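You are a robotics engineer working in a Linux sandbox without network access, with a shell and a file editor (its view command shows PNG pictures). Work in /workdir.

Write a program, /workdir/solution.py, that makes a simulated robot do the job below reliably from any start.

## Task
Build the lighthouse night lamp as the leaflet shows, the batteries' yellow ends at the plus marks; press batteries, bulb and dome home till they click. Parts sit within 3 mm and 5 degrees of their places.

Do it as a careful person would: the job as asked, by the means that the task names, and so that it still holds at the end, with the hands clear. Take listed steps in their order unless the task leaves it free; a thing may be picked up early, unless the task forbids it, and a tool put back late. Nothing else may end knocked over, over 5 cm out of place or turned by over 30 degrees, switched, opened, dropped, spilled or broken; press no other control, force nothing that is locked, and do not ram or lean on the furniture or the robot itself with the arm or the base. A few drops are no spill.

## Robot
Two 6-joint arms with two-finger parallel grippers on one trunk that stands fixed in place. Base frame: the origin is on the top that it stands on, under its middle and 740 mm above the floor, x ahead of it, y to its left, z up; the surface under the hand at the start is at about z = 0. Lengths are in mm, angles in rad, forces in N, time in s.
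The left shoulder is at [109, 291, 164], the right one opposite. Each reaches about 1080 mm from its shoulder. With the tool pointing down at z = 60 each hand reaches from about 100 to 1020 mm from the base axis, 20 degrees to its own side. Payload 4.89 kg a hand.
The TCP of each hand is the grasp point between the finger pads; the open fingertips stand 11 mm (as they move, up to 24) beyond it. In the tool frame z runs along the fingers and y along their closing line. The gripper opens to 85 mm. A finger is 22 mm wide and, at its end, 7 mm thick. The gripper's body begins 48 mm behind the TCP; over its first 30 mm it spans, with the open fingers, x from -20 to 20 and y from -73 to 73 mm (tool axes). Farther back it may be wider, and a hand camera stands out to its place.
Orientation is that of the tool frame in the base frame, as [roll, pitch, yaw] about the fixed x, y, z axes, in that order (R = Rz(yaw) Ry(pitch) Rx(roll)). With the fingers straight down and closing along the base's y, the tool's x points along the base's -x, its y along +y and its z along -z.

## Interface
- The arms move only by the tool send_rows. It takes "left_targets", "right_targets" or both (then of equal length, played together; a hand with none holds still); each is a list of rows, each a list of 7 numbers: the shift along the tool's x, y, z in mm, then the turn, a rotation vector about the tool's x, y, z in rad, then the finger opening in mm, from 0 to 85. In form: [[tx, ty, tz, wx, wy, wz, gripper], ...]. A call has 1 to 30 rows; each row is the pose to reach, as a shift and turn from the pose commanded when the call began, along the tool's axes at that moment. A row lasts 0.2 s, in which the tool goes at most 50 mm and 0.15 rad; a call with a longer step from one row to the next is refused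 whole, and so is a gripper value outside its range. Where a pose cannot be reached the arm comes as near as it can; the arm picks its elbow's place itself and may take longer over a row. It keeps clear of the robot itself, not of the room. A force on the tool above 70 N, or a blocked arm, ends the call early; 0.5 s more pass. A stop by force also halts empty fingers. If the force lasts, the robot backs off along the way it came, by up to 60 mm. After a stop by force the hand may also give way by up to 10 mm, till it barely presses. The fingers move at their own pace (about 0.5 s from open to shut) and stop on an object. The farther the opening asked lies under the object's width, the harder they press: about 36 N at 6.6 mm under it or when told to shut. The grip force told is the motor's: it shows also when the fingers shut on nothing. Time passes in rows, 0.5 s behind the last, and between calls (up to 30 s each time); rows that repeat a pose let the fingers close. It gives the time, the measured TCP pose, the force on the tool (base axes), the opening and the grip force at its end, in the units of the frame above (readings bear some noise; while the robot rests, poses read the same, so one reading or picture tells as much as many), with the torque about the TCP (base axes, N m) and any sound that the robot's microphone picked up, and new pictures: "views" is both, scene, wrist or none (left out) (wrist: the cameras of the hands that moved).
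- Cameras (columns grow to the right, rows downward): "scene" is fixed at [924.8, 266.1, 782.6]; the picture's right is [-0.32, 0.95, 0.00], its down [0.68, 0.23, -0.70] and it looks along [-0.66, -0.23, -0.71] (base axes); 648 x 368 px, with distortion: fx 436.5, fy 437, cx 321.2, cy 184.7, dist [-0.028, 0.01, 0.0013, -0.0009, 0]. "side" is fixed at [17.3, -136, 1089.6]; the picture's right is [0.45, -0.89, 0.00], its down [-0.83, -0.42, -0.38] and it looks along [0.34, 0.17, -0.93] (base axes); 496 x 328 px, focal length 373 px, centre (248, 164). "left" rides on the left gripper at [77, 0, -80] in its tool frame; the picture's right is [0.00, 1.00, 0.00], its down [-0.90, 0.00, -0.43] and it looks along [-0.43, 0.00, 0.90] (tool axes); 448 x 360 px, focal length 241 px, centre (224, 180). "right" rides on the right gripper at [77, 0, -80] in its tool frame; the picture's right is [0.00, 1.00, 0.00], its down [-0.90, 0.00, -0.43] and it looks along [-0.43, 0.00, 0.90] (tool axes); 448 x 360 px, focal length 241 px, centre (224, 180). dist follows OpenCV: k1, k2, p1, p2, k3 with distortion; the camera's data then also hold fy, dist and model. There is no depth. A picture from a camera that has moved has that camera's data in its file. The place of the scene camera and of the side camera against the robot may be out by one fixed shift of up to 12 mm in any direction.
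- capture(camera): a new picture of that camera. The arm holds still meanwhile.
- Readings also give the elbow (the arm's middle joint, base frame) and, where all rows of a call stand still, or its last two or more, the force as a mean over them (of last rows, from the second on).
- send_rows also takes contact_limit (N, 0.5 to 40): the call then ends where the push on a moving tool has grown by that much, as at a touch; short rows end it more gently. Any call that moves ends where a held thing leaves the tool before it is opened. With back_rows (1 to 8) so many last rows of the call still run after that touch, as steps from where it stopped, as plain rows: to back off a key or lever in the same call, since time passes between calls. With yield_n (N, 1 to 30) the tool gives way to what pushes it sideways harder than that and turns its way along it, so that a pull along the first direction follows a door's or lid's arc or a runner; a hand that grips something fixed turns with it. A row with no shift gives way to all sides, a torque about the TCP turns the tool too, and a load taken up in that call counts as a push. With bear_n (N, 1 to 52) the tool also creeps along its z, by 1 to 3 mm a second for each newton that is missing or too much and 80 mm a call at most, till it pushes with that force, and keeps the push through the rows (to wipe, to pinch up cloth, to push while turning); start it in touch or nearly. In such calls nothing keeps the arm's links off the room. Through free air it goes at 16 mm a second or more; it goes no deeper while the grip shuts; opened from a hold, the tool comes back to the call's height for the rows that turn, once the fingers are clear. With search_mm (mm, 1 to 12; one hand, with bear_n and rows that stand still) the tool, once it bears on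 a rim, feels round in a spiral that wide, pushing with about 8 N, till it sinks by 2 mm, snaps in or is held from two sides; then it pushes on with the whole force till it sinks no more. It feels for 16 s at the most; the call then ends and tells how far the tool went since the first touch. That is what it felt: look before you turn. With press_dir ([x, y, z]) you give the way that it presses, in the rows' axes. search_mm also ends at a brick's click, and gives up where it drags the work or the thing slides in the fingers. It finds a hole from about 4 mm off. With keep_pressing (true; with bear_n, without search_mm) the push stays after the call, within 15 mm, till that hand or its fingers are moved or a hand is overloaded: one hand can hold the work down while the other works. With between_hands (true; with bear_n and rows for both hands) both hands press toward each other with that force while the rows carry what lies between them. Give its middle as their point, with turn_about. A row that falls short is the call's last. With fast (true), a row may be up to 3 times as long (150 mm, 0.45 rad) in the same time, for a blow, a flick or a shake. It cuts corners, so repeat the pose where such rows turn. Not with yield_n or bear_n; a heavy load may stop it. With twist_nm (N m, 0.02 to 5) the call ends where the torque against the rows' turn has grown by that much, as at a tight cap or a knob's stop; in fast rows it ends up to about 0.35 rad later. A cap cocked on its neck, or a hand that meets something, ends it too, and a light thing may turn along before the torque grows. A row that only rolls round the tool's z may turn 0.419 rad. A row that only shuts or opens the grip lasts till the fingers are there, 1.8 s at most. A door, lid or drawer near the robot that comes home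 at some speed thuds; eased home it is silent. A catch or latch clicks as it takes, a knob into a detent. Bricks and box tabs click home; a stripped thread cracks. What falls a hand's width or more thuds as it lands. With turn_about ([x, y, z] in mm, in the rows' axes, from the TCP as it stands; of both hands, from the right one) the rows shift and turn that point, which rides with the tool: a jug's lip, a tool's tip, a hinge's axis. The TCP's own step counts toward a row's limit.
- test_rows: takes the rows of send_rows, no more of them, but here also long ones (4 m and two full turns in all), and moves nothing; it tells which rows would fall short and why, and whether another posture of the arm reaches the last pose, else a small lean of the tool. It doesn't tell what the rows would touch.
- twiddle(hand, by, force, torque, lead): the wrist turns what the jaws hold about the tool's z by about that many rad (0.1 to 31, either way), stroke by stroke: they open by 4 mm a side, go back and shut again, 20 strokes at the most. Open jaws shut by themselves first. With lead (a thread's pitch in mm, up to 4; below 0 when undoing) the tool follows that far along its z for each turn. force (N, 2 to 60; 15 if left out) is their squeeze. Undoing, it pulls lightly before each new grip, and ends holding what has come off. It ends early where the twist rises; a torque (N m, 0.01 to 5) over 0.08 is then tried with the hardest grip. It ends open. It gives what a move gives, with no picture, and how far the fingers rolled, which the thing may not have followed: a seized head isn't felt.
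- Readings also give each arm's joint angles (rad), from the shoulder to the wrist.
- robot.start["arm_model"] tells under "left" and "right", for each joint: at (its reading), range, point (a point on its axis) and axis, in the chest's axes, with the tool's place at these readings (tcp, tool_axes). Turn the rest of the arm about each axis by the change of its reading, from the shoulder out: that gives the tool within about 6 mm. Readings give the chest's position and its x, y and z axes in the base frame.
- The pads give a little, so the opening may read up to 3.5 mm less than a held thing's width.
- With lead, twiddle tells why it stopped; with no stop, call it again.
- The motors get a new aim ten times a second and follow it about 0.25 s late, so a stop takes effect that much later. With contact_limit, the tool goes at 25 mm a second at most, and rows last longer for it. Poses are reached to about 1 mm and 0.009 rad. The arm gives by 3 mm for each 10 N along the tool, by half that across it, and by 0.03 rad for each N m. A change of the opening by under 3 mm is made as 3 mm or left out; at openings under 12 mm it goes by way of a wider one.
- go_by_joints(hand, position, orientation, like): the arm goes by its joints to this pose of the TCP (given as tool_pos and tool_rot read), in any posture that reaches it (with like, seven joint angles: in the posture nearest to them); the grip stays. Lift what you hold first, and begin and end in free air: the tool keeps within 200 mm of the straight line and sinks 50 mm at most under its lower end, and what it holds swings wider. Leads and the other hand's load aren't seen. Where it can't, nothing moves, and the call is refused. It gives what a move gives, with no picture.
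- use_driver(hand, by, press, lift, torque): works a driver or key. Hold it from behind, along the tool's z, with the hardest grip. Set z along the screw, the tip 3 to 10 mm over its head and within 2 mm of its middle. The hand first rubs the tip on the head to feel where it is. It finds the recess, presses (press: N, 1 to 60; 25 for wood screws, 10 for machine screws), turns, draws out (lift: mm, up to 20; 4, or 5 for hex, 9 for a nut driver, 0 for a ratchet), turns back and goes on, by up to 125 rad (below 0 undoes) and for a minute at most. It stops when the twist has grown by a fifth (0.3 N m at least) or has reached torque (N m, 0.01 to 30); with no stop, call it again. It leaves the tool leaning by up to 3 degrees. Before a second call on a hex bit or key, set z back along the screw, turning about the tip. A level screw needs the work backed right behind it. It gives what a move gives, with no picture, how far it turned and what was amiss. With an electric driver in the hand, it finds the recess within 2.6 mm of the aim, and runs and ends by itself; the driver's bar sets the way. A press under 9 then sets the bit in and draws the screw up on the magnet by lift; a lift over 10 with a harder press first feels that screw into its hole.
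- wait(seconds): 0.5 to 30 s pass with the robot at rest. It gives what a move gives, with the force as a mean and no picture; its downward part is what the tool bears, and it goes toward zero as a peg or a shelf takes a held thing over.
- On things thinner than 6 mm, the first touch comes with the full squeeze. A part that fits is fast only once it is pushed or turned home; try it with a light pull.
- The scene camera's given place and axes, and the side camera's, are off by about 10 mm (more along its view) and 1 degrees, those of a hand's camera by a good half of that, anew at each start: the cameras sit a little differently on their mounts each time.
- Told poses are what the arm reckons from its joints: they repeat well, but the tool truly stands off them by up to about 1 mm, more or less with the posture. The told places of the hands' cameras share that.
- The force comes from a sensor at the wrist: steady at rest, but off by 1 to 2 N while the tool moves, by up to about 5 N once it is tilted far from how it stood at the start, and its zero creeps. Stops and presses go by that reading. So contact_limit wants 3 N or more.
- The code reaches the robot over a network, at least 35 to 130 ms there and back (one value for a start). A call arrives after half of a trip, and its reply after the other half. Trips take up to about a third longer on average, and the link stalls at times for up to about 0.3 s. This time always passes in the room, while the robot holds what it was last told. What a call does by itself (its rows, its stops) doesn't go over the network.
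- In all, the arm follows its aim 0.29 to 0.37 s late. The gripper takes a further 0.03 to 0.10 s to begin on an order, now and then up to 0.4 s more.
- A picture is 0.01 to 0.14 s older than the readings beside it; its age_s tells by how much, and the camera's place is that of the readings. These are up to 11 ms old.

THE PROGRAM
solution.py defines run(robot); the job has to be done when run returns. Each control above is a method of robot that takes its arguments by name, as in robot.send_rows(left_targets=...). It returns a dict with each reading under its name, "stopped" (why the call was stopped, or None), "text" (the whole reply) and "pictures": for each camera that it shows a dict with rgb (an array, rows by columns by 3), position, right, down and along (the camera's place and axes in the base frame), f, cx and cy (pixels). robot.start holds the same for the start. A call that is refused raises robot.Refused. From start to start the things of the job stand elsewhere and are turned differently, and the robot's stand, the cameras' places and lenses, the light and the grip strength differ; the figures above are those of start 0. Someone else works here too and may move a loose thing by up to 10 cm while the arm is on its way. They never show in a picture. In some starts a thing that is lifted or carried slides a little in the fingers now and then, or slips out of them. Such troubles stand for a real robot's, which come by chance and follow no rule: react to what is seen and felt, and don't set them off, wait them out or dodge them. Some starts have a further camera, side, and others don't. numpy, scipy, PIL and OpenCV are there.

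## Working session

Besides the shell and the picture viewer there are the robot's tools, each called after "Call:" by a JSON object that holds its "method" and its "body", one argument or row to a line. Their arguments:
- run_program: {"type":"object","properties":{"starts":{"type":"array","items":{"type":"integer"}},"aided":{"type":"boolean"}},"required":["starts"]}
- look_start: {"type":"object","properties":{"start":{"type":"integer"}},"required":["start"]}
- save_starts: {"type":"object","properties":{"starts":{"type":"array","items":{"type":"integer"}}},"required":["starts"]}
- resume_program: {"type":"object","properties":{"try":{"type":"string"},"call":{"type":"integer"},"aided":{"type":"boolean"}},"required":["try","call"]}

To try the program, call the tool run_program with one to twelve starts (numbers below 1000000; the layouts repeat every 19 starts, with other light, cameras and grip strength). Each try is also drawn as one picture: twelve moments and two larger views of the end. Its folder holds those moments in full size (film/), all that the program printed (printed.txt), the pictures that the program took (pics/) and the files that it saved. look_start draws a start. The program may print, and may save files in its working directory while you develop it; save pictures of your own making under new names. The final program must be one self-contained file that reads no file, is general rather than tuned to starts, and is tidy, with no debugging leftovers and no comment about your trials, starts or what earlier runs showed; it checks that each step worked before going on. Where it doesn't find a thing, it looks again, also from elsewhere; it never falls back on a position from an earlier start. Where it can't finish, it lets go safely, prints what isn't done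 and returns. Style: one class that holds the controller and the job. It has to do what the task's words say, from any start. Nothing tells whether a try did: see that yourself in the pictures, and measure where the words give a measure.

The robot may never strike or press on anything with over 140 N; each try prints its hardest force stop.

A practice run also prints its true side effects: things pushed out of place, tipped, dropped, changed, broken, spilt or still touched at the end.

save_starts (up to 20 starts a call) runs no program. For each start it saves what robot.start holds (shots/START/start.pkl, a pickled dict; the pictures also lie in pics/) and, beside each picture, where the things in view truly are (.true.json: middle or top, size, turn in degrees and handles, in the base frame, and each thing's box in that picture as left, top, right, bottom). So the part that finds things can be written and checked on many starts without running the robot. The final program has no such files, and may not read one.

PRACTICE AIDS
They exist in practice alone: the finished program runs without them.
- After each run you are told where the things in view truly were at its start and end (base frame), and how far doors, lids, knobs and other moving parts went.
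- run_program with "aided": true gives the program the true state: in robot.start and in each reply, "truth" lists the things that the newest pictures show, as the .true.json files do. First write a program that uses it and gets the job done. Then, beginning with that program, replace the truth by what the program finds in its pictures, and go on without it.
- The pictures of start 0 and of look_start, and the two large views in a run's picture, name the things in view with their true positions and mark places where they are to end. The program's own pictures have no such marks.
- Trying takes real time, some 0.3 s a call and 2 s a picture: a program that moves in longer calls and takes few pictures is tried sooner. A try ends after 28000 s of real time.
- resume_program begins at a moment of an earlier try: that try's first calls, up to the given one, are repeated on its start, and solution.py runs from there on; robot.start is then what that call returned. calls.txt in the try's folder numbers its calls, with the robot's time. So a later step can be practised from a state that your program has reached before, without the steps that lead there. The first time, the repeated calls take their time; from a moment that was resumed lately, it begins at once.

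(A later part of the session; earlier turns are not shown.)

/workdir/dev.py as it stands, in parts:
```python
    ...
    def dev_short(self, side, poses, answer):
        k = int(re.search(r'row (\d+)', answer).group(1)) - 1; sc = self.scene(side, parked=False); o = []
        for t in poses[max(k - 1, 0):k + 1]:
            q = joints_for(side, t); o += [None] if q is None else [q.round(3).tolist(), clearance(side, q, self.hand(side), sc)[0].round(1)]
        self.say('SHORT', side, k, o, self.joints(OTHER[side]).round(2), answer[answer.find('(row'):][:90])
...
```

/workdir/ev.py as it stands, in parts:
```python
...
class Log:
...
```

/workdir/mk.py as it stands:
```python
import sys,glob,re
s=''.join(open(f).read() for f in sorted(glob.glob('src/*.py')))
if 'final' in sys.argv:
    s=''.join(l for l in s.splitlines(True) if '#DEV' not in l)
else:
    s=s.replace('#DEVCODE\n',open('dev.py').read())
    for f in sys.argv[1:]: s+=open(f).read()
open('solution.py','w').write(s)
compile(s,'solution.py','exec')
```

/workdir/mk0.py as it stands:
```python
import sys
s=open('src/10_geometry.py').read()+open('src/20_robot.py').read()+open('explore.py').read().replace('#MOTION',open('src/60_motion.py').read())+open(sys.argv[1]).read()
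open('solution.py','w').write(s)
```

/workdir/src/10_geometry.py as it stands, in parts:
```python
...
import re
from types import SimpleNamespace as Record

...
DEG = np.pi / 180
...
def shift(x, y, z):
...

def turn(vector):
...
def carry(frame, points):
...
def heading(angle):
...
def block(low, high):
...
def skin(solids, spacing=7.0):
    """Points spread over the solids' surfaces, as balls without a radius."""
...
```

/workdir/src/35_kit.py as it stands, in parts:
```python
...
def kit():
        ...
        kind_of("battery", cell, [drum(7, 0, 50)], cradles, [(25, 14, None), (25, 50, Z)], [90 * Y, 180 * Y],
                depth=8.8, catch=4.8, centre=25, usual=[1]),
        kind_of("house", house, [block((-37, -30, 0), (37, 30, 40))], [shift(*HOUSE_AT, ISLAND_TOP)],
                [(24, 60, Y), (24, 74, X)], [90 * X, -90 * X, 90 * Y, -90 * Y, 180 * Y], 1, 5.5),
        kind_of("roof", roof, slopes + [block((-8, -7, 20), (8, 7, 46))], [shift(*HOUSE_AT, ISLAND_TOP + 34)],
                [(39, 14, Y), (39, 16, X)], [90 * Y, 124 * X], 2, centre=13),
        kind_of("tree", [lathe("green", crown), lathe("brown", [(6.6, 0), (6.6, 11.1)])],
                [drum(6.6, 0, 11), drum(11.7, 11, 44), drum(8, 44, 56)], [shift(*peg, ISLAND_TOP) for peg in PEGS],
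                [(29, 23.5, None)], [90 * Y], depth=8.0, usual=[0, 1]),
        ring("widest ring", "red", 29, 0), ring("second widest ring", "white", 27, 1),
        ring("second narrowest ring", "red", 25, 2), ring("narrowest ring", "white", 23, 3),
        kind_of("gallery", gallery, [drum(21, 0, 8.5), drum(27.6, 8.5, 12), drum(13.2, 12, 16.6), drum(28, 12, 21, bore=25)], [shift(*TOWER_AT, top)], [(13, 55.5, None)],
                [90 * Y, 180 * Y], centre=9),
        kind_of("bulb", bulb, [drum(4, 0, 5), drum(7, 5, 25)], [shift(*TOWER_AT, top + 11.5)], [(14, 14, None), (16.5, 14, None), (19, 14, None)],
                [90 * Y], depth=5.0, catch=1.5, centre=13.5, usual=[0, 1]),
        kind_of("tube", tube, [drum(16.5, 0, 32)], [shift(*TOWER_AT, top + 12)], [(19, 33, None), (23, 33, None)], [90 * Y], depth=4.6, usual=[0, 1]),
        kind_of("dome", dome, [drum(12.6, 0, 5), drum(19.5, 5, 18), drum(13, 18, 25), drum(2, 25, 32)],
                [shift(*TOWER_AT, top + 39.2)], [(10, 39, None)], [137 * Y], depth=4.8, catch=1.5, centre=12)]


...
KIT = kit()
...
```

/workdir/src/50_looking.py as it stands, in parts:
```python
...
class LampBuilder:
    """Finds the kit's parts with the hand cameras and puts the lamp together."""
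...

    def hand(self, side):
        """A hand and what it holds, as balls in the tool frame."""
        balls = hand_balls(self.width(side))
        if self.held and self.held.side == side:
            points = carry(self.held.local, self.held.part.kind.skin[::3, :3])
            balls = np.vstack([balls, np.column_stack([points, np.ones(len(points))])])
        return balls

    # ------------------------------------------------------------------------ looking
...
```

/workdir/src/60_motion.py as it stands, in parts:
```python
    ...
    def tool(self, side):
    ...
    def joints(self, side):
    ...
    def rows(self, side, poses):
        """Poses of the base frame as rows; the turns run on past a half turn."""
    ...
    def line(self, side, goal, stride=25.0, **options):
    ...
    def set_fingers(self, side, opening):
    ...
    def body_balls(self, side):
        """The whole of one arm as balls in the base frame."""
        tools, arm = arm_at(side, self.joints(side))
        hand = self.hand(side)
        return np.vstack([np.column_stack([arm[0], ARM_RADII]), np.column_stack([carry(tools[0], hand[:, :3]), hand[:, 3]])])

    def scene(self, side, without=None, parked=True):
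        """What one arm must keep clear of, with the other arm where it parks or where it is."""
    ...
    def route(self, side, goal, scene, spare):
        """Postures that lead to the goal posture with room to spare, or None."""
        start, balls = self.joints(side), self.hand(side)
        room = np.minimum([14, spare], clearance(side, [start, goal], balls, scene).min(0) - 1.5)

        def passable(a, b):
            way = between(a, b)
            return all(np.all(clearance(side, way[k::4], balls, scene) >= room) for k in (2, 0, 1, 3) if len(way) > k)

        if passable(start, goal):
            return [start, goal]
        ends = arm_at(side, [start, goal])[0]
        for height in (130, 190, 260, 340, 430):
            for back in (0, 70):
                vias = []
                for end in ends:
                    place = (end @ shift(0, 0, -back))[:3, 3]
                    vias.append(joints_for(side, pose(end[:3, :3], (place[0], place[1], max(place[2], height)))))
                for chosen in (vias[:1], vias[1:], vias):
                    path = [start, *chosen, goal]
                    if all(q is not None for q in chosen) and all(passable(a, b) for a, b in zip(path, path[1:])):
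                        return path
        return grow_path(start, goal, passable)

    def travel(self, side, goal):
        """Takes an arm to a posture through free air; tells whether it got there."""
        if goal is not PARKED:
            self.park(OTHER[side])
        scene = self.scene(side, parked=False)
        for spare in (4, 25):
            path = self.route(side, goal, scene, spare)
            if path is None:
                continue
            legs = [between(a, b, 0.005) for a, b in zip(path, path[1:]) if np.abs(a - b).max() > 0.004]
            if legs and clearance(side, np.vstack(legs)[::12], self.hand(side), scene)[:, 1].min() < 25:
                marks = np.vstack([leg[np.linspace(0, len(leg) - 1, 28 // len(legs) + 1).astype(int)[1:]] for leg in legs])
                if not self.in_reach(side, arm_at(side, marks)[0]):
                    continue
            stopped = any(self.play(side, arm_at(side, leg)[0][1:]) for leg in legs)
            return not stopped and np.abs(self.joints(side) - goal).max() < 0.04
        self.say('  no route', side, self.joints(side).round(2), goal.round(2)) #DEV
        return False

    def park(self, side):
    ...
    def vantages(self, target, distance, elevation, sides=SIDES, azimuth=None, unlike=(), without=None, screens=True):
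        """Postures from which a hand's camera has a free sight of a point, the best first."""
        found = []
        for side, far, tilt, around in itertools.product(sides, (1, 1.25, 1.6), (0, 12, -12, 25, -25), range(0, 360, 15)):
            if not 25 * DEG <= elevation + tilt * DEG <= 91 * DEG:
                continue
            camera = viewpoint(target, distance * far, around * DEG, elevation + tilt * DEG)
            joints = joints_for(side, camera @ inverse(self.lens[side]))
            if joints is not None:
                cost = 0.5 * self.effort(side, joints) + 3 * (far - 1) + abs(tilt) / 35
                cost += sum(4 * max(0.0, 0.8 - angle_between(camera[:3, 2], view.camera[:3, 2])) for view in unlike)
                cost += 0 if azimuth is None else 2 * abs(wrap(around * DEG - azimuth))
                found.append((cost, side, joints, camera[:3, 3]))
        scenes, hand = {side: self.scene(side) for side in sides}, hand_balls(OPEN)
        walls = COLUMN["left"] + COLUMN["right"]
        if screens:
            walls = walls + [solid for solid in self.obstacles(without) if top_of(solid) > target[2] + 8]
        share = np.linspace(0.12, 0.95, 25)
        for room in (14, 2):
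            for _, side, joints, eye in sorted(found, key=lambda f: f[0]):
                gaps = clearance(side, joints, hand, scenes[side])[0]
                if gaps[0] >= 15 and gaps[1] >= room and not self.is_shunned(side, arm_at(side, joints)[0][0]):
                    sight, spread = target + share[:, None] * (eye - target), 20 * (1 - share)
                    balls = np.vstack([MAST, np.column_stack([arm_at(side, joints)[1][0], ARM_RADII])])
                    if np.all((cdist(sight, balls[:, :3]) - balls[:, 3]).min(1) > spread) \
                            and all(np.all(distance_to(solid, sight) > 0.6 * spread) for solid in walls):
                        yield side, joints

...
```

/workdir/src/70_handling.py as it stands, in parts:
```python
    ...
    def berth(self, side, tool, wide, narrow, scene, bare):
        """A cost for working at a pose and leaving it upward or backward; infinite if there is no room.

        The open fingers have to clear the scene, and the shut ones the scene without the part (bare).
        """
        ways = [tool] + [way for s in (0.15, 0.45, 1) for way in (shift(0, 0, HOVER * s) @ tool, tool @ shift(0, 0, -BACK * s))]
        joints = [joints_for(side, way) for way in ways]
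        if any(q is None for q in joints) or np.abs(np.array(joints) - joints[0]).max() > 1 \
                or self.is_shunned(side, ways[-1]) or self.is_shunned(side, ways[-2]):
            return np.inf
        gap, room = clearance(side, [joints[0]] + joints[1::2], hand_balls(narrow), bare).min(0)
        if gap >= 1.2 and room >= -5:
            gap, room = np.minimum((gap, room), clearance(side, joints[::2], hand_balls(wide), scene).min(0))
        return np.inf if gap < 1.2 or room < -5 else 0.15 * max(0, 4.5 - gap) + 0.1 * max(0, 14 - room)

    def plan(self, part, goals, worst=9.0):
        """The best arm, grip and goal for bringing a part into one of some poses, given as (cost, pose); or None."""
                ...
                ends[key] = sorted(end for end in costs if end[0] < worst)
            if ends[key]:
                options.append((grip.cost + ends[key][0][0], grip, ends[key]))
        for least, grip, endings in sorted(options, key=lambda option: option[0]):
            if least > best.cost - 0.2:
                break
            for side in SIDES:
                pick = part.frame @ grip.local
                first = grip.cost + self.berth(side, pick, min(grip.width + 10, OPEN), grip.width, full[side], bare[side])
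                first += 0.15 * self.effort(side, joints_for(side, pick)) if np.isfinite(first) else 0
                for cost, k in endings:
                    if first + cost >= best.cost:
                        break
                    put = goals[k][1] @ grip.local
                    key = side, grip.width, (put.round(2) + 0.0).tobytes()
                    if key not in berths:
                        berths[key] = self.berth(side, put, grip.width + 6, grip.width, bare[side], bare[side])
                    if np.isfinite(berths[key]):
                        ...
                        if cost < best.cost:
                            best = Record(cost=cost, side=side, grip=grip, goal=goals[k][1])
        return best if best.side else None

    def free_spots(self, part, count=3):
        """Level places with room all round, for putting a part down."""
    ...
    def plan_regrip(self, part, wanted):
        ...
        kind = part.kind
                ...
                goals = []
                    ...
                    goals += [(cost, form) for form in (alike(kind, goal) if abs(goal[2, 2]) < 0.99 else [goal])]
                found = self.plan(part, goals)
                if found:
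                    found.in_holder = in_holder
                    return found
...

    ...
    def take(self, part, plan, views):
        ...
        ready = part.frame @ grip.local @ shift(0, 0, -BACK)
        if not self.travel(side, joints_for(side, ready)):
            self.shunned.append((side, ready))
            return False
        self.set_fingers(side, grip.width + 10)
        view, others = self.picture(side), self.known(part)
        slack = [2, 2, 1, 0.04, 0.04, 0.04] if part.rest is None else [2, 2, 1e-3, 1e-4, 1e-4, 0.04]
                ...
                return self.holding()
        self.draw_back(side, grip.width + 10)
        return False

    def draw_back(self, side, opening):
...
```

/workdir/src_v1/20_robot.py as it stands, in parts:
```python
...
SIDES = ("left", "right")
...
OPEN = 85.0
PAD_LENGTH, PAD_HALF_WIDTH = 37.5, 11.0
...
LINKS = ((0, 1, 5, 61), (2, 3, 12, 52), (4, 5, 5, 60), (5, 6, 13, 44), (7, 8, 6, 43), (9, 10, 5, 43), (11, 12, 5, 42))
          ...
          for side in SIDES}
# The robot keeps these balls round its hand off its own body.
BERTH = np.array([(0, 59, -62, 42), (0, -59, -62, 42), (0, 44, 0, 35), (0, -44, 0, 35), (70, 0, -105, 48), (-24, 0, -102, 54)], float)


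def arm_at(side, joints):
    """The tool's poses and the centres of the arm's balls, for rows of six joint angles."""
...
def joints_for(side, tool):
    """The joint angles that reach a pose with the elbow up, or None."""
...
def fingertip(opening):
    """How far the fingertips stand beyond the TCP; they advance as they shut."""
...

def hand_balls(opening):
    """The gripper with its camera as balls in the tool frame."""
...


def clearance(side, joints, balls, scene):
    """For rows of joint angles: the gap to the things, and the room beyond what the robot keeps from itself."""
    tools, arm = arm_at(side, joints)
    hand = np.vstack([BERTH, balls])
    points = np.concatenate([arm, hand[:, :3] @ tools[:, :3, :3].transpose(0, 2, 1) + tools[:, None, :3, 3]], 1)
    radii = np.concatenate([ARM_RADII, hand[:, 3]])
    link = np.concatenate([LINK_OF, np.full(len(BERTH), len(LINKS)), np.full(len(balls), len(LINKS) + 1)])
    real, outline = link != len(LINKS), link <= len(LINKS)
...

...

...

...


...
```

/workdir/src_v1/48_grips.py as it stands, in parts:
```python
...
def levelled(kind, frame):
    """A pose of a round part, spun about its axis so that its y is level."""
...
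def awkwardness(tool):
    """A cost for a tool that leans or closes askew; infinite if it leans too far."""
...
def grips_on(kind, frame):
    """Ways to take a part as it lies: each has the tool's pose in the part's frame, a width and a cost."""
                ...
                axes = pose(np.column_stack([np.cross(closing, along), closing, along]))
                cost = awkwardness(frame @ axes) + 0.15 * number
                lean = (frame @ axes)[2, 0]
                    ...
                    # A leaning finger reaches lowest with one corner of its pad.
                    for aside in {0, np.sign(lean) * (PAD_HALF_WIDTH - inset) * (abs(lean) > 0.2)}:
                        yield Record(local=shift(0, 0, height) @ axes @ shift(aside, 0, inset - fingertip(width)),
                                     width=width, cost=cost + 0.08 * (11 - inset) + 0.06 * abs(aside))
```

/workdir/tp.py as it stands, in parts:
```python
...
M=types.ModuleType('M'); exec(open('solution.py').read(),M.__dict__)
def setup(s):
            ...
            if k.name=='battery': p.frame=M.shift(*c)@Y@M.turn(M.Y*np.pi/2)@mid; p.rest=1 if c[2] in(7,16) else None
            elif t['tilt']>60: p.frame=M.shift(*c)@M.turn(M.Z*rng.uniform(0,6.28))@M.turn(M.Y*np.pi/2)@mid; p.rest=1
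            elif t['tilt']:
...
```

```bash
cd /workdir && export OMP_NUM_THREADS=1 OPENBLAS_NUM_THREADS=1 && python3 - <<'E'
s=open('tp.py').read()
s=s.replace("elif t['tilt']>60: p.frame=M.shift(*c)@M.turn(M.Z*rng.uniform(0,6.28))@M.turn(M.Y*np.pi/2)@mid; p.rest=1","elif t['tilt']>60: p.frame=M.shift(*c)@M.turn(M.Z*(t['yaw']-90)*M.DEG if k.name=='bulb' else M.Z*rng.uniform(0,6.28))@M.turn(M.Y*t['tilt']*M.DEG)@mid; p.rest=1 if t['tilt']<95 else None")
open('tp.py','w').write(s)
E
cat > tmp.py <<'E'
from tp import *
def f(s):
    b=setup(s)
    for k in M.KIT[:9]:
        for place,p in zip(k.places,[p for p in b.parts if p.kind is k]): p.frame=b.base@place; p.place=place
    p=[p for p in b.parts if p.kind.name=='bulb'][0]
    if p.frame is None: return ''
    p.frame=M.levelled(p.kind,p.frame); o=[]
    for side in M.SIDES:
        full,bare=b.scene(side),b.scene(side,p); best=(9,)
        for g in sorted(M.grips_on(p.kind,p.frame),key=lambda g:g.cost):
            if g.cost>best[0]: break
            pick=p.frame@g.local; c=g.cost+b.berth(side,pick,24,14,full,bare)
            if c<best[0]: best=(round(c,2),round(g.cost,2),round(np.degrees(np.arccos(min(1,-pick[2,2])))))
        o.append(best)
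    return s,p.frame[:3,3].round(),p.frame[:3,2].round(2),o,[x.round() for x in b.free_spots(p)]
from multiprocessing import Pool
for o in Pool(2).imap(f,range(19)): print(str(o).replace('array','').replace('np.float64',''),flush=True)
E
python3 tmp.py
```

```text
(0, ([196., 390.,   7.]), ([-1., -0.,  0.]), [((3.14), (2.0), 30), ((2.02), (1.3), 15)], [([315., 360.,   9.]), ([300., 285.,   9.]), ([165., 210.,   0.])])
(1, ([218., 410.,  16.]), ([ 0.93, -0.37,  0.  ]), [((2.34), (2.0), 30), ((1.11), (0.56), 0)], [([315., 360.,   9.]), ([315., 285.,   9.]), ([390., 360.,   9.])])
(2, ([212., 341.,   7.]), ([-0.53, -0.85,  0.  ]), [(9,), ((3.43), (1.3), 15)], [([315., 260.,   9.]), ([165., 200.,   0.]), ([300., 185.,   9.])])
(3, ([149., 308.,   7.]), ([0.72, 0.69, 0.  ]), [(9,), (9,)], [([150., 205.,   0.]), ([315., 310.,   9.]), ([315., 235.,   9.])])
(4, ([192., 331.,   7.]), ([ 0.73, -0.68,  0.  ]), [(9,), (9,)], [([315., 260.,   9.]), ([300., 185.,   9.]), ([390., 260.,   9.])])

(6, ([209., 319.,  19.]), ([ 0.8 , -0.01, -0.6 ]), [(9,), (9,)], [([165., 215.,   0.]), ([315., 260.,   9.]), ([300., 185.,   9.])])
(7, ([187., 206.,   7.]), ([-0.53,  0.85,  0.  ]), [(9,), (9,)], [([165., 200.,   0.]), ([300., 200.,   9.]), ([300., 125.,   9.])])
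(8, ([160., 230.,   7.]), ([0.14, 0.99, 0.  ]), [((2.34), (2.0), 30), ((0.78), (0.56), 0)], [([165., 215.,   0.]), ([300., 215.,   9.]), ([300., 125.,   9.])])
(9, ([158., 252.,   7.]), ([-0.74,  0.67,  0.  ]), [((2.34), (2.0), 30), ((0.79), (0.56), 0)], [([165., 215.,   0.]), ([300., 215.,   9.]), ([300., 125.,   9.])])
(10, ([151., 206.,   7.]), ([-0.77,  0.64,  0.  ]), [((1.59), (1.3), 15), ((0.79), (0.56), 0)], [([165., 200.,   0.]), ([300., 200.,   9.]), ([300., 125.,   9.])])
(11, ([189., 276.,  19.]), ([-0.26,  0.75, -0.62]), [(9,), (9,)], [([165., 210.,   0.]), ([300., 285.,   9.]), ([315., 360.,   9.])])
(12, ([164., 293.,   7.]), ([-0.09, -1.  ,  0.  ]), [((2.34), (2.0), 30), ((0.79), (0.56), 0)], [([165., 210.,   0.]), ([300., 300.,   9.]), ([300., 225.,   9.])])
(13, ([225., 390.,  16.]), ([-0.97, -0.24,  0.  ]), [((3.31), (2.0), 30), ((1.31), (0.44), 0)], [([315., 360.,   9.]), ([300., 285.,   9.]), ([390., 360.,   9.])])
(14, ([188., 427.,   7.]), ([ 0.97, -0.22,  0.  ]), [(9,), (9,)], [([315., 360.,   9.]), ([315., 285.,   9.]), ([390., 360.,   9.])])
(15, ([184., 356.,   7.]), ([-0.91,  0.42,  0.  ]), [((2.87), (2.0), 30), ((1.63), (1.3), 15)], [([315., 360.,   9.]), ([165., 210.,   0.]), ([315., 285.,   9.])])
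(16, ([192., 391.,  14.]), ([-0.44,  0.8 , -0.41]), [(9,), (9,)], [([315., 360.,   9.]), ([300., 285.,   9.]), ([165., 210.,   0.])])
(17, ([142., 249.,   7.]), ([ 0.37, -0.93,  0.  ]), [((1.59), (1.3), 15), ((0.79), (0.56), 0)], [([165., 170.,   0.]), ([300., 215.,   9.]), ([300., 125.,   9.])])
(18, ([187., 325.,   7.]), ([-0.71, -0.71,  0.  ]), [(9,), (9,)], [([315., 260.,   9.]), ([165., 170.,   0.]), ([300., 185.,   9.])])
```

```bash
cd /workdir && export OMP_NUM_THREADS=1 OPENBLAS_NUM_THREADS=1 && sed -i "s/(t\['yaw'\]-90)\*M.DEG if k.name=='bulb' else M.Z\*rng.uniform(0,6.28)/t['yaw']*M.DEG/" tp.py && python3 tmp.py | cut -c1-130; python3 - <<'E'
from ev import *
for d in ('012_start13','012_start2'):
    L=Log(d)
    for e in [e for e in L.events if e['kind']=='bulb'][:2]:
        v=L.views[e['views'][-1]] if e['views'] else None
        print(e['what'],e['frame'][:3,2].round(2),v and [t for t in v['truth'] if 'bulb' in t['name']])
E
```

```text
(0, ([183., 402.,   7.]), ([ 0., -1.,  0.]), [(9,), (9,)], [([315., 360.,   9.]), ([300., 285.,   9.]), ([165., 210.,   0.])])
(1, ([225., 393.,  16.]), ([0.37, 0.93, 0.  ]), [((4.88), (4.55), 60), ((1.98), (0.56), 0)], [([315., 360.,   9.]), ([315., 285., 
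(2, ([194., 337.,   7.]), ([ 0.85, -0.53,  0.  ]), [(9,), (9,)], [([165., 200.,   0.]), ([315., 260.,   9.]), ([300., 185.,   9.])
(3, ([167., 308.,   7.]), ([-0.69,  0.72,  0.  ]), [((2.34), (2.0), 30), ((1.59), (1.3), 15)], [([165., 205.,   0.]), ([315., 310.
(4, ([192., 313.,   7.]), ([0.68, 0.73, 0.  ]), [(9,), (9,)], [([315., 260.,   9.]), ([300., 185.,   9.]), ([390., 260.,   9.])])

(6, ([219., 309.,  19.]), ([ 0.01,  0.8 , -0.6 ]), [((2.66), (2.53), 38), ((1.33), (0.83), 8)], [([315., 260.,   9.]), ([165., 215
(7, ([191., 224.,   7.]), ([-0.85, -0.53,  0.  ]), [((2.51), (2.15), 30), ((1.25), (0.86), 0)], [([165., 215.,   0.]), ([300., 215
(8, ([174., 240.,   7.]), ([-0.99,  0.14,  0.  ]), [((2.34), (2.0), 30), ((0.78), (0.56), 0)], [([165., 215.,   0.]), ([300., 215.
(9, ([157., 269.,   7.]), ([-0.67, -0.74,  0.  ]), [((3.44), (3.09), 45), ((0.97), (0.56), 0)], [([165., 215.,   0.]), ([300., 215
(10, ([149., 224.,   7.]), ([-0.64, -0.77,  0.  ]), [((2.34), (2.0), 30), ((0.79), (0.56), 0)], [([165., 215.,   0.]), ([300., 215
(11, ([195., 288.,  19.]), ([-0.75, -0.26, -0.62]), [((4.05), (2.46), 37), ((2.05), (1.58), 22)], [([165., 210.,   0.]), ([300., 2
(12, ([151., 282.,   7.]), ([ 1.  , -0.09,  0.  ]), [((3.41), (2.3), 30), ((0.79), (0.56), 0)], [([165., 210.,   0.]), ([300., 285
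(13, ([210., 399.,  16.]), ([ 0.24, -0.97,  0.  ]), [((3.44), (3.09), 45), ((2.64), (1.6), 15)], [([315., 360.,   9.]), ([300., 28
(14, ([197., 412.,   7.]), ([0.22, 0.97, 0.  ]), [((6.97), (4.85), 60), (9,)], [([315., 360.,   9.]), ([315., 285.,   9.]), ([390.
(15, ([178., 372.,   7.]), ([-0.42, -0.91,  0.  ]), [(9,), (9,)], [([315., 360.,   9.]), ([315., 285.,   9.]), ([165., 210.,   0.]
(16, ([196., 407.,  14.]), ([-0.8 , -0.44, -0.41]), [(9,), (9,)], [([315., 360.,   9.]), ([300., 285.,   9.]), ([165., 210.,   0.]
(17, ([135., 232.,   7.]), ([0.93, 0.37, 0.  ]), [((3.34), (2.3), 30), ((0.79), (0.56), 0)], [([165., 170.,   0.]), ([300., 215., 
(18, ([169., 325.,   7.]), ([ 0.71, -0.71,  0.  ]), [((2.34), (2.0), 30), ((0.79), (0.56), 0)], [([165., 170.,   0.]), ([315., 260
found [ 0.19 -0.98  0.01] None
refit [ 0.18 -0.98 -0.  ] [{'name': 'lantern bulb', 'centre': [216.0, 387.0, 16.0], 'size': [14.0, 14.0, 25.0], 'yaw': 10.0, 'tilt': 90, 'foot_top_z': [7.0, 25.0]}]
found [ 0.84 -0.55 -0.  ] None
refit [ 0.83 -0.55  0.02] [{'name': 'lantern bulb', 'centre': [205.0, 330.0, 7.0], 'size': [14.0, 14.0, 25.0], 'yaw': -32.0, 'tilt': 90, 'foot_top_z': [0.0, 14.0]}]
```

```bash
cd /workdir && export OMP_NUM_THREADS=1 OPENBLAS_NUM_THREADS=1 && cat > ed.py <<'E'
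def sub(f,a,b,n=1):
    f={'G':'src/10_geometry.py','R':'src/20_robot.py','SH':'src/30_shapes.py','K':'src/35_kit.py','V':'src/40_vision.py','F':'src/45_search.py','GR':'src/48_grips.py','L':'src/50_looking.py','M':'src/60_motion.py','H':'src/70_handling.py','D':'dev.py'}.get(f,f)
    s=open(f).read(); assert s.count(a)>=1,(f,a); open(f,'w').write(s.replace(a,b) if n==0 else s.replace(a,b,n))
E
python3 - <<'E'
from ed import sub
sub('GR','''                    for aside in {0, np.sign(lean) * (PAD_HALF_WIDTH - inset) * (abs(lean) > 0.2)}:
                        yield Record(local=shift(0, 0, height) @ axes @ shift(aside, 0, inset - fingertip(width)),
                                     width=width, cost=cost + 0.08 * (11 - inset) + 0.06 * abs(aside))
''','''                    corner = np.sign(lean) * (PAD_HALF_WIDTH - inset) * (abs(lean) > 0.2)
                    for aside in {0, corner, *((6.5, -6.5) if inset < 6 else ())}:
                        yield Record(local=shift(0, 0, height) @ axes @ shift(aside, 0, inset - fingertip(width)),
                                     width=width, cost=cost + 0.08 * (11 - inset) + 0.06 * abs(aside))
''')
sub('GR','cost = awkwardness(frame @ axes) + 0.15 * number','cost = awkwardness(frame @ axes) + 0.15 * number + (line is Z and not kind.catch > 3)')
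sub('GR','cost = awkwardness(frame @ axes) + 0.15 * number + (line is Z and not kind.catch > 3)','cost = awkwardness(frame @ axes) + (1.0 if line is Z else 0.15 * number)')
sub('K','[(14, 14, None), (16.5, 14, None), (19, 14, None)],','\n                [(14, 14, None), (16.5, 14, None), (19, 14, None), (11, 14, None), (12.4, 25, Z)],')
sub('K','[(29, 23.5, None)]','[(29, 23.5, None), (28, 56, Z)]')
sub('H','''                first = grip.cost + self.berth(side, pick, min(grip.width + 10, OPEN), grip.width, full[side], bare[side])
''','''                first, opening = grip.cost + self.berth(side, pick, grip.width + 10, grip.width, full[side], bare[side]), grip.width + 10
                if np.isinf(first):
                    first, opening = grip.cost + 0.5 + self.berth(side, pick, grip.width + 5, grip.width, full[side], bare[side]), grip.width + 5
''')
sub('H','best = Record(cost=cost, side=side, grip=grip, goal=goals[k][1])','best = Record(cost=cost, side=side, grip=grip, opening=opening, goal=goals[k][1])')
sub('H','self.set_fingers(side, grip.width + 10)','self.set_fingers(side, plan.opening)')
sub('H','self.draw_back(side, grip.width + 10)','self.draw_back(side, plan.opening)')
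sub('H','''                found = self.plan(part, goals)
                if found:
                    found.in_holder''','''                found = self.plan(part, goals, 12.0 if rank else 7.5)
                if found:
                    found.in_holder''')
s=open('tmp.py').read()
s=s.replace("c=g.cost+b.berth(side,pick,24,14,full,bare)","c=g.cost+min(b.berth(side,pick,g.width+10,g.width,full,bare),.5+b.berth(side,pick,g.width+5,g.width,full,bare))").replace("round(g.cost,2),","g.width,")
s=s.replace("def f(s):\n    b=setup(s)","def f(s):\n    fl=s//19; s%=19; b=setup(s)").replace("    p.frame=M.levelled","    c=M.carry(p.frame,p.kind.centre); p.frame=M.shift(*c)@M.turn(M.Z*np.pi/2*fl*(p.rest is not None))@M.shift(*-c)@p.frame\n    p.frame=M.levelled").replace("range(19)","range(38)").replace(",[x.round() for x in b.free_spots(p)]","")
open('tmp.py','w').write(s)
E
python3 mk.py && time python3 tmp.py | cut -c1-130
```

```text
(0, ([183., 402.,   7.]), ([ 0., -1.,  0.]), [((3.94), 25, 30), ((2.82), 25, 15)])
(1, ([225., 393.,  16.]), ([0.37, 0.93, 0.  ]), [((3.34), 25, 30), ((1.98), 14, 0)])
(2, ([194., 337.,   7.]), ([ 0.85, -0.53,  0.  ]), [((3.36), 14, 30), ((1.78), 14, 0)])
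(3, ([167., 308.,   7.]), ([-0.69,  0.72,  0.  ]), [((2.34), 14, 30), ((1.58), 14, 15)])
(4, ([192., 313.,   7.]), ([0.68, 0.73, 0.  ]), [((5.69), 14, 60), ((3.13), 14, 0)])

(6, ([219., 309.,  19.]), ([ 0.01,  0.8 , -0.6 ]), [((2.61), 14, 38), ((0.99), 14, 8)])
(7, ([191., 224.,   7.]), ([-0.85, -0.53,  0.  ]), [((2.51), 14, 30), ((1.18), 14, 0)])
(8, ([174., 240.,   7.]), ([-0.99,  0.14,  0.  ]), [((2.34), 14, 30), ((0.78), 14, 0)])
(9, ([157., 269.,   7.]), ([-0.67, -0.74,  0.  ]), [((3.34), 25, 30), ((0.97), 14, 0)])
(10, ([149., 224.,   7.]), ([-0.64, -0.77,  0.  ]), [((2.34), 14, 30), ((0.79), 14, 0)])
(11, ([195., 288.,  19.]), ([-0.75, -0.26, -0.62]), [((4.04), 14, 37), ((1.45), 14, 7)])
(12, ([151., 282.,   7.]), ([ 1.  , -0.09,  0.  ]), [((3.34), 25, 30), ((0.79), 14, 0)])
(13, ([210., 399.,  16.]), ([ 0.24, -0.97,  0.  ]), [((3.44), 14, 45), ((2.58), 25, 15)])
(14, ([197., 412.,   7.]), ([0.22, 0.97, 0.  ]), [((6.97), 14, 60), (9,)])
(15, ([178., 372.,   7.]), ([-0.42, -0.91,  0.  ]), [((3.67), 25, 30), ((2.58), 25, 15)])
(16, ([196., 407.,  14.]), ([-0.8 , -0.44, -0.41]), [(9,), (9,)])
(17, ([135., 232.,   7.]), ([0.93, 0.37, 0.  ]), [((2.58), 25, 15), ((0.79), 14, 0)])
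(18, ([169., 325.,   7.]), ([ 0.71, -0.71,  0.  ]), [((2.34), 14, 30), ((0.79), 14, 0)])
(0, ([170., 389.,   7.]), ([1., 0., 0.]), [((2.82), 14, 30), ((1.73), 14, 15)])
(1, ([243., 401.,  16.]), ([-0.93,  0.37,  0.  ]), [((2.34), 14, 30), ((1.22), 14, 0)])
(2, ([199., 318.,   7.]), ([0.53, 0.85, 0.  ]), [(9,), ((2.75), 14, 0)])
(3, ([167., 327.,   7.]), ([-0.72, -0.69,  0.  ]), [((3.34), 25, 30), ((2.58), 25, 15)])
(4, ([212., 314.,   7.]), ([-0.73,  0.68,  0.  ]), [((2.66), 14, 30), ((1.43), 14, 0)])

(6, ([219., 309.,  19.]), ([ 0.01,  0.8 , -0.6 ]), [((2.61), 14, 38), ((0.99), 14, 8)])
(7, ([172., 228.,   7.]), ([ 0.53, -0.85,  0.  ]), [(9,), ((2.87), 25, 0)])
(8, ([163., 256.,   7.]), ([-0.14, -0.99,  0.  ]), [((1.88), 14, 15), ((0.79), 14, 0)])
(9, ([138., 268.,   7.]), ([ 0.74, -0.67,  0.  ]), [((2.09), 14, 15), ((0.79), 14, 0)])
(10, ([130., 222.,   7.]), ([ 0.77, -0.64,  0.  ]), [((1.58), 14, 15), ((0.79), 14, 0)])
(11, ([195., 288.,  19.]), ([-0.75, -0.26, -0.62]), [((4.04), 14, 37), ((1.45), 14, 7)])
(12, ([163., 267.,   7.]), ([0.09, 1.  , 0.  ]), [((2.34), 14, 30), ((0.79), 14, 0)])
(13, ([200., 383.,  16.]), ([0.97, 0.24, 0.  ]), [((3.05), 14, 30), ((1.58), 14, 15)])
(14, ([213., 422.,   7.]), ([-0.97,  0.22,  0.  ]), [(9,), (9,)])
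(15, ([160., 366.,   7.]), ([ 0.91, -0.42,  0.  ]), [((2.5), 14, 30), ((1.58), 14, 15)])
(16, ([196., 407.,  14.]), ([-0.8 , -0.44, -0.41]), [(9,), (9,)])
(17, ([153., 225.,   7.]), ([-0.37,  0.93,  0.  ]), [((1.58), 14, 15), ((0.79), 14, 0)])
(18, ([169., 306.,   7.]), ([0.71, 0.71, 0.  ]), [((3.34), 25, 30), ((1.79), 25, 0)])
real	1m55.047s
user	3m38.617s
sys	0m0.167s
```

```bash
cd /workdir && cat > x1.py <<'E'

def run(robot):
    b = LampBuilder(robot)
    b.survey0 = None
    for side in SIDES: b.line(side, shift(0, 0, max(0, 380 - b.tool(side)[2, 3])) @ b.tool(side), 42)
    b.park('left')
    b.base = shift(335, 20, 9) @ turn(-Z * np.pi / 2); b.leaflet = shift(505, 20, 0) @ turn(Y * 26.5 * DEG)
    side = 'right'
    print(b.travel(side, joints_for(side, shift(300, 400, 150) @ turn(Y * np.pi))))
    sc = b.scene(side, parked=False)
    for op in (85, 20):
        b.set_fingers(side, op)
        for yaw in (0, 45, 90, 135, 180):
            for lean in (0, 25):
                R = turn(Y * lean * DEG) @ turn(Z * yaw * DEG) @ turn(Y * np.pi)
                xs = np.arange(268, 150, -4.0)[:28]
                poses = [shift(300, 420, 100) @ R] + [shift(x, 420, 26) @ R for x in xs]
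                if joints_for(side, poses[0]) is None: continue
                t = robot.test_rows(**b.rows(side, poses))['text']
                m = re.search(r'row (\d+)', t) if 'fall short' in t else None
                k = int(m.group(1)) - 1 if m else len(poses) - 1
                q = joints_for(side, poses[k])
                print(op, yaw, lean, poses[k][0, 3], q is not None and clearance(side, q, b.hand(side), sc)[0].round(1), t[t.find('(row'):][:70] if m else 'ok')
E
python3 mk.py x1.py
```

```text
(no output)
```

Call:
{"method": "run_program", "body": {
  "starts": [14]
}}

```text
start 14: the program ran to its end; ended at 14 s after 16 calls; force stops 0; side effects: none; picture: runs/013_start14/film.png
truly, at the start (base frame, mm): keeper house middle [395.0, -180.0, 29.0], turned -90.0 degrees; house roof middle [472.0, -344.0, 32.0], turned -172.0 degrees; widest tower ring middle [425.0, 237.0, 27.0], turned -104.0 degrees; second widest tower ring middle [484.0, 389.0, 24.0], turned 25.0 degrees; second narrowest tower ring middle [390.0, 332.0, 27.0], turned 96.0 degrees; narrowest tower ring middle [320.0, 210.0, 27.0], turned -90.0 degrees; lantern gallery middle [305.0, -305.0, 20.0], turned -90.0 degrees; lantern tube middle [235.0, 310.0, 25.0], turned -90.0 degrees; poplar tree middle [145.0, -71.0, 28.0], turned -70.0 degrees; poplar tree middle [126.0, 235.0, 28.0], turned -85.0 degrees; lamp battery middle [166.0, -122.0, 7.0], turned -158.0 degrees; lamp battery middle [149.0, 9.0, 7.0], turned 14.0 degrees; lantern bulb middle [200.0, 424.0, 7.0], turned 77.0 degrees; lantern dome middle [133.0, -281.0, 16.0], turned 160.0 degrees; lighthouse leaflet middle [594.0, 9.0, 133.0], turned -89.0 degrees; lighthouse island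 base middle [335.0, 20.0, 26.0], turned -90.0 degrees
truly, at the end (base frame, mm): keeper house middle [395.0, -180.0, 29.0], turned -90.0 degrees; house roof middle [472.0, -344.0, 32.0], turned -172.0 degrees; widest tower ring middle [425.0, 237.0, 27.0], turned -104.0 degrees; second widest tower ring middle [484.0, 389.0, 24.0], turned 25.0 degrees; second narrowest tower ring middle [390.0, 332.0, 27.0], turned 96.0 degrees; narrowest tower ring middle [320.0, 210.0, 27.0], turned -90.0 degrees; lantern gallery middle [305.0, -305.0, 20.0], turned -90.0 degrees; lantern tube middle [235.0, 310.0, 25.0], turned -90.0 degrees; poplar tree middle [145.0, -71.0, 28.0], turned -70.0 degrees; poplar tree middle [126.0, 235.0, 28.0], turned -85.0 degrees; lamp battery middle [166.0, -122.0, 7.0], turned -158.0 degrees; lamp battery middle [149.0, 9.0, 7.0], turned 14.0 degrees; lantern bulb middle [200.0, 424.0, 7.0], turned 77.0 degrees; lantern dome middle [133.0, -281.0, 16.0], turned 160.0 degrees; lighthouse island base middle [335.0, 20.0, 26.0], turned -90.0 degrees; lighthouse kit board middle [335.0, 20.0, 10.0], turned -90.0 degrees
True
85 0 0 228.0 [ -2. -10.] (row 12: the arm would meet the other arm; short by 5.0 mm and 0.0 rad
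85 45 0 204.0 [ 4.5 -6.6] (row 18: the arm would meet the robot's body; short by 7.0 mm and 0.0 
85 90 0 232.0 [ 6.1 -4.1] (row 11: the arm would meet the robot's body; short by 6.0 mm and 0.0 
85 135 0 200.0 [ 14.1 -10.2] (row 19: the arm would meet the robot's body; short by 6.0 mm and 0.0 
85 180 0 200.0 [ 6.  -6.8] (row 19: the arm would meet the robot's body; short by 6.0 mm and 0.0 
20 0 0 228.0 [ -6.2 -10. ] (row 12: the arm would meet the other arm; short by 5.0 mm and 0.0 rad
20 45 0 200.0 [ -6.2 -10.2] (row 19: the arm would meet the robot's body; short by 6.0 mm and 0.0 
20 90 0 212.0 [ -1.  -23.2] (row 16: the arm would meet the robot's body; short by 5.0 mm and 0.0 
20 135 0 200.0 [ -4.9 -10.2] (row 19: the arm would meet the robot's body; short by 6.0 mm and 0.0 
20 180 0 200.0 [-6.2 -6.8] (row 19: the arm would meet the robot's body; short by 6.0 mm and 0.0
```

```bash
cd /workdir && export OMP_NUM_THREADS=1 OPENBLAS_NUM_THREADS=1 && python3 - <<'E'
from ed import sub
sub('R','''# The robot keeps these balls round its hand off its own body.
BERTH = np.array([(0, 59, -62, 42), (0, -59, -62, 42), (0, 44, 0, 35), (0, -44, 0, 35), (70, 0, -105, 48), (-24, 0, -102, 54)], float)
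''','')
sub('R','''def clearance(side, joints, balls, scene):
    """For rows of joint angles: the gap to the things, and the room beyond what the robot keeps from itself."""
    tools, arm = arm_at(side, joints)
    hand = np.vstack([BERTH, balls])
''','''def guard_balls(opening):
    """The balls round its hand that the robot keeps off its own body."""
    knuckle, tip = 33.5 + 0.3 * opening, opening / 2 + 1.5
    return np.array([(0, knuckle, -62, 42), (0, -knuckle, -62, 42), (0, tip, 0, 35), (0, -tip, 0, 35),
                     (70, 0, -105, 48), (-24, 0, -102, 54), (0, 0, -85, 66)])


def clearance(side, joints, opening, scene, load=np.zeros((0, 4))):
    """For rows of joint angles: the gap to the things, and the room beyond what the robot keeps from itself."""
    tools, arm = arm_at(side, joints)
    guard, balls = guard_balls(opening), np.vstack([hand_balls(opening), load])
    hand = np.vstack([guard, balls])
''')
sub('R','np.full(len(BERTH), len(LINKS))','np.full(len(guard), len(LINKS))')
sub('R','def hand_balls(opening):','@lru_cache(maxsize=64)\ndef hand_balls(opening):')
sub('R',', (0, 0, -85, 66)]',']')
sub('G','from types import','from functools import lru_cache\nfrom types import')
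sub('L','''    def hand(self, side):
        """A hand and what it holds, as balls in the tool frame."""
        balls = hand_balls(self.width(side))
        if self.held and self.held.side == side:
            points = carry(self.held.local, self.held.part.kind.skin[::3, :3])
            balls = np.vstack([balls, np.column_stack([points, np.ones(len(points))])])
        return balls
''','''    def load(self, side):
        """What a hand holds, as balls in the tool frame."""
        if not self.held or self.held.side != side:
            return np.zeros((0, 4))
        points = carry(self.held.local, self.held.part.kind.skin[::3, :3])
        return np.column_stack([points, np.ones(len(points))])
''')
sub('M','        hand = self.hand(side)\n','        hand = np.vstack([hand_balls(self.width(side)), self.load(side)])\n')
sub('M','start, balls = self.joints(side), self.hand(side)','start, opening, load = self.joints(side), self.width(side), self.load(side)')
sub('M','clearance(side, [start, goal], balls, scene)','clearance(side, [start, goal], opening, scene, load)')
sub('M','clearance(side, way[k::4], balls, scene)','clearance(side, way[k::4], opening, scene, load)')
sub('M','[::12], self.hand(side), scene)','[::12], self.width(side), scene)')
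sub('M','scenes, hand = {side: self.scene(side) for side in sides}, hand_balls(OPEN)','scenes = {side: self.scene(side) for side in sides}')
sub('M','clearance(side, joints, hand, scenes[side])','clearance(side, joints, OPEN, scenes[side])')
sub('H','hand_balls(narrow)','narrow'); sub('H','hand_balls(wide)','min(wide, OPEN)')
sub('H','''        if not self.travel(side, joints_for(side, ready)):
            self.shunned.append((side, ready))
            return False
        self.set_fingers(side, plan.opening)
''','''        self.set_fingers(side, plan.opening)
        if not self.travel(side, joints_for(side, ready)):
            self.shunned.append((side, ready))
            return False
''')
sub('D','clearance(side, q, self.hand(side), sc)','clearance(side, q, self.width(side), sc)')
s=open('tmp.py').read().replace('range(38)','[14,16,33,0,2,21,4,15,26]'); open('tmp.py','w').write(s)
E
python3 mk.py && time python3 tmp.py | cut -c1-130
```

```text
(14, ([197., 412.,   7.]), ([0.22, 0.97, 0.  ]), [((6.12), 14, 60), (9,)])
(16, ([196., 407.,  14.]), ([-0.8 , -0.44, -0.41]), [(9,), (9,)])
(14, ([213., 422.,   7.]), ([-0.97,  0.22,  0.  ]), [((7.34), 25, 60), (9,)])
(0, ([183., 402.,   7.]), ([ 0., -1.,  0.]), [((3.34), 25, 30), ((2.86), 25, 15)])
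(2, ([194., 337.,   7.]), ([ 0.85, -0.53,  0.  ]), [((3.36), 14, 30), ((1.78), 14, 0)])
(2, ([199., 318.,   7.]), ([0.53, 0.85, 0.  ]), [(9,), ((0.96), 14, 0)])
(4, ([192., 313.,   7.]), ([0.68, 0.73, 0.  ]), [((5.69), 14, 60), ((1.74), 14, 0)])
(15, ([178., 372.,   7.]), ([-0.42, -0.91,  0.  ]), [((3.34), 25, 30), ((2.58), 25, 15)])
(7, ([172., 228.,   7.]), ([ 0.53, -0.85,  0.  ]), [(9,), ((2.87), 25, 0)])
real	0m49.173s
user	1m23.293s
sys	0m0.129s
```

```bash
cd /workdir && export OMP_NUM_THREADS=1 OPENBLAS_NUM_THREADS=1 && cat > tmp2.py <<'E'
from tp import *
b=setup(14); X,Y,Z,DEG=M.X,M.Y,M.Z,M.DEG
print(M.arm_at('left',M.PARKED)[0][0].round(2)); print(M.arm_at('left',M.PARKED)[1][0][::4].round().tolist())
far=M.Record(solids=[M.block((900,0,0),(910,1,1))],arm=np.array([[2000,0,0,1.]]))
for side in M.SIDES:
  sc=b.scene(side); sc.solids=far.solids
  for lean,az in [(0,0),(15,0),(15,-45),(15,-90),(30,0),(30,-45),(30,-90),(30,90),(30,45),(45,0),(45,-45),(45,-90),(45,90),(45,45)]:
    o=[]
    for yaw in range(0,360,30):
        R=M.turn(np.cross(Z,M.heading(az*DEG))*lean*DEG)@M.turn(Z*yaw*DEG)@M.turn(Y*np.pi)
        T=M.shift(200,424,9)@R@M.shift(0,0,-20); q=M.joints_for(side,T)
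        o.append('   -   ' if q is None else f"{M.clearance(side,q,22,sc)[0,1]:3.0f}/{M.clearance(side,q,22,far)[0,1]:3.0f}")
    print(side[0],f'{lean:2d} {az:3d}',' '.join(o))
E
python3 tmp2.py
```

```text
[[ -0.85   0.52  -0.   -14.77]
 [  0.52   0.85  -0.   141.25]
 [  0.    -0.    -1.   601.13]
 [  0.     0.     0.     1.  ]]
[[31.0, 413.0, 164.0], [-86.0, 387.0, 164.0], [-82.0, 423.0, 275.0], [-92.0, 468.0, 422.0], [-102.0, 512.0, 570.0], [-9.0, 533.0, 570.0], [36.0, 495.0, 616.0], [56.0, 404.0, 707.0], [77.0, 312.0, 798.0], [76.0, 264.0, 843.0], [-37.0, 239.0, 843.0], [-21.0, 171.0, 843.0], [-15.0, 141.0, 801.0]]
l  0   0    -       -       -       -       -       -       -       -       -       -       -       -   
l 15   0    -       -       -       -       -       -       -       -       -       -       -       -   
l 15 -45    -       -       -       -       -       -       -       -       -       -       -       -   
l 15 -90    -       -       -       -       -       -       -       -       -       -       -       -   
l 30   0  16/ 16   6/  6  15/ 15  28/ 28  30/ 30  34/ 34  34/ 34    -     30/ 30  28/ 28  30/ 30  34/ 34
l 30 -45    -       -       -       -       -       -       -       -       -       -       -       -   
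l 30 -90    -       -       -       -       -       -       -       -       -       -       -       -   
l 30  90    -       -       -       -       -       -       -       -       -       -       -       -   
l 30  45   5/  5 -17/-17 -22/-22 -10/-10  11/ 11   8/  8  16/ 16  16/ 16    -     19/ 19  11/ 11   8/  8
l 45   0  43/ 43  39/ 39  36/ 36  34/ 34  36/ 36  39/ 39  43/ 43    -     36/ 36  34/ 34  36/ 36  39/ 39
l 45 -45  36/ 36  35/ 35  31/ 31  29/ 29  29/ 29  33/ 33    -     35/ 35  31/ 31  29/ 29  14/ 14  23/ 23
l 45 -90    -       -       -       -       -       -       -       -       -       -       -       -   
l 45  90    -       -       -       -       -       -       -       -       -       -       -       -   
l 45  45  39/ 39  23/ 23  19/ 19  29/ 29  31/ 31  33/ 33  39/ 39  34/ 34    -     29/ 29  31/ 31  33/ 33
r  0   0 -38/-38 -23/-23  -8/ -8 -16/-16 -10/-10  -8/ -8  -8/ -8  -8/ -8    -    -16/-16 -10/-10 -20/-20
r 15   0  -3/ -3  10/ 10  15/ 15   8/  8  13/ 13  18/ 18  18/ 18  18/ 18    -      8/  8  13/ 13  12/ 12
r 15 -45 -12/-12   8/  8   7/  7   1/  1   8/  8  24/ 24  25/ 25  22/ 22    -      1/  1   8/  8  -3/ -3
r 15 -90 -32/-32  -7/ -7 -10/-10 -15/-15  -6/ -6   6/  6   5/  5   6/  6    -    -15/-15  -6/ -6 -28/-28
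r 30   0  34/ 34  34/ 34  30/ 30  28/ 28  30/ 30  34/ 34  39/ 39  34/ 34    -     28/ 28  30/ 30  34/ 34
r 30 -45  19/ 19  31/ 31  23/ 23  18/ 18  25/ 25  30/ 30  36/ 36  31/ 31    -     18/ 18  25/ 25  22/ 22
r 30 -90 -17/-17  -1/ -1  -9/ -9 -11/-11   0/  0  12/ 12  10/ 10   5/  5    -    -11/-11  -3/ -3 -24/-24
r 30  90    -       -       -       -       -       -       -       -       -       -       -       -   
r 30  45    -       -       -       -       -       -       -       -       -       -       -       -   
r 45   0  43/ 43  39/ 39  36/ 36  34/ 34  36/ 36  39/ 39  43/ 43  39/ 39    -     34/ 34  36/ 36  39/ 39
r 45 -45  38/ 38  35/ 35  31/ 31  29/ 29  29/ 29  33/ 33  38/ 38  35/ 35    -     29/ 29  29/ 29  33/ 33
r 45 -90 -10/-10   7/  7  -5/ -5  -4/ -4   7/  7  14/ 14  14/ 14   7/  7  -5/ -5  -4/ -4   5/  5  -9/ -9
r 45  90    -       -       -       -       -       -       -       -       -       -       -       -   
r 45  45    -       -       -       -       -       -       -       -       -       -       -       -   
```

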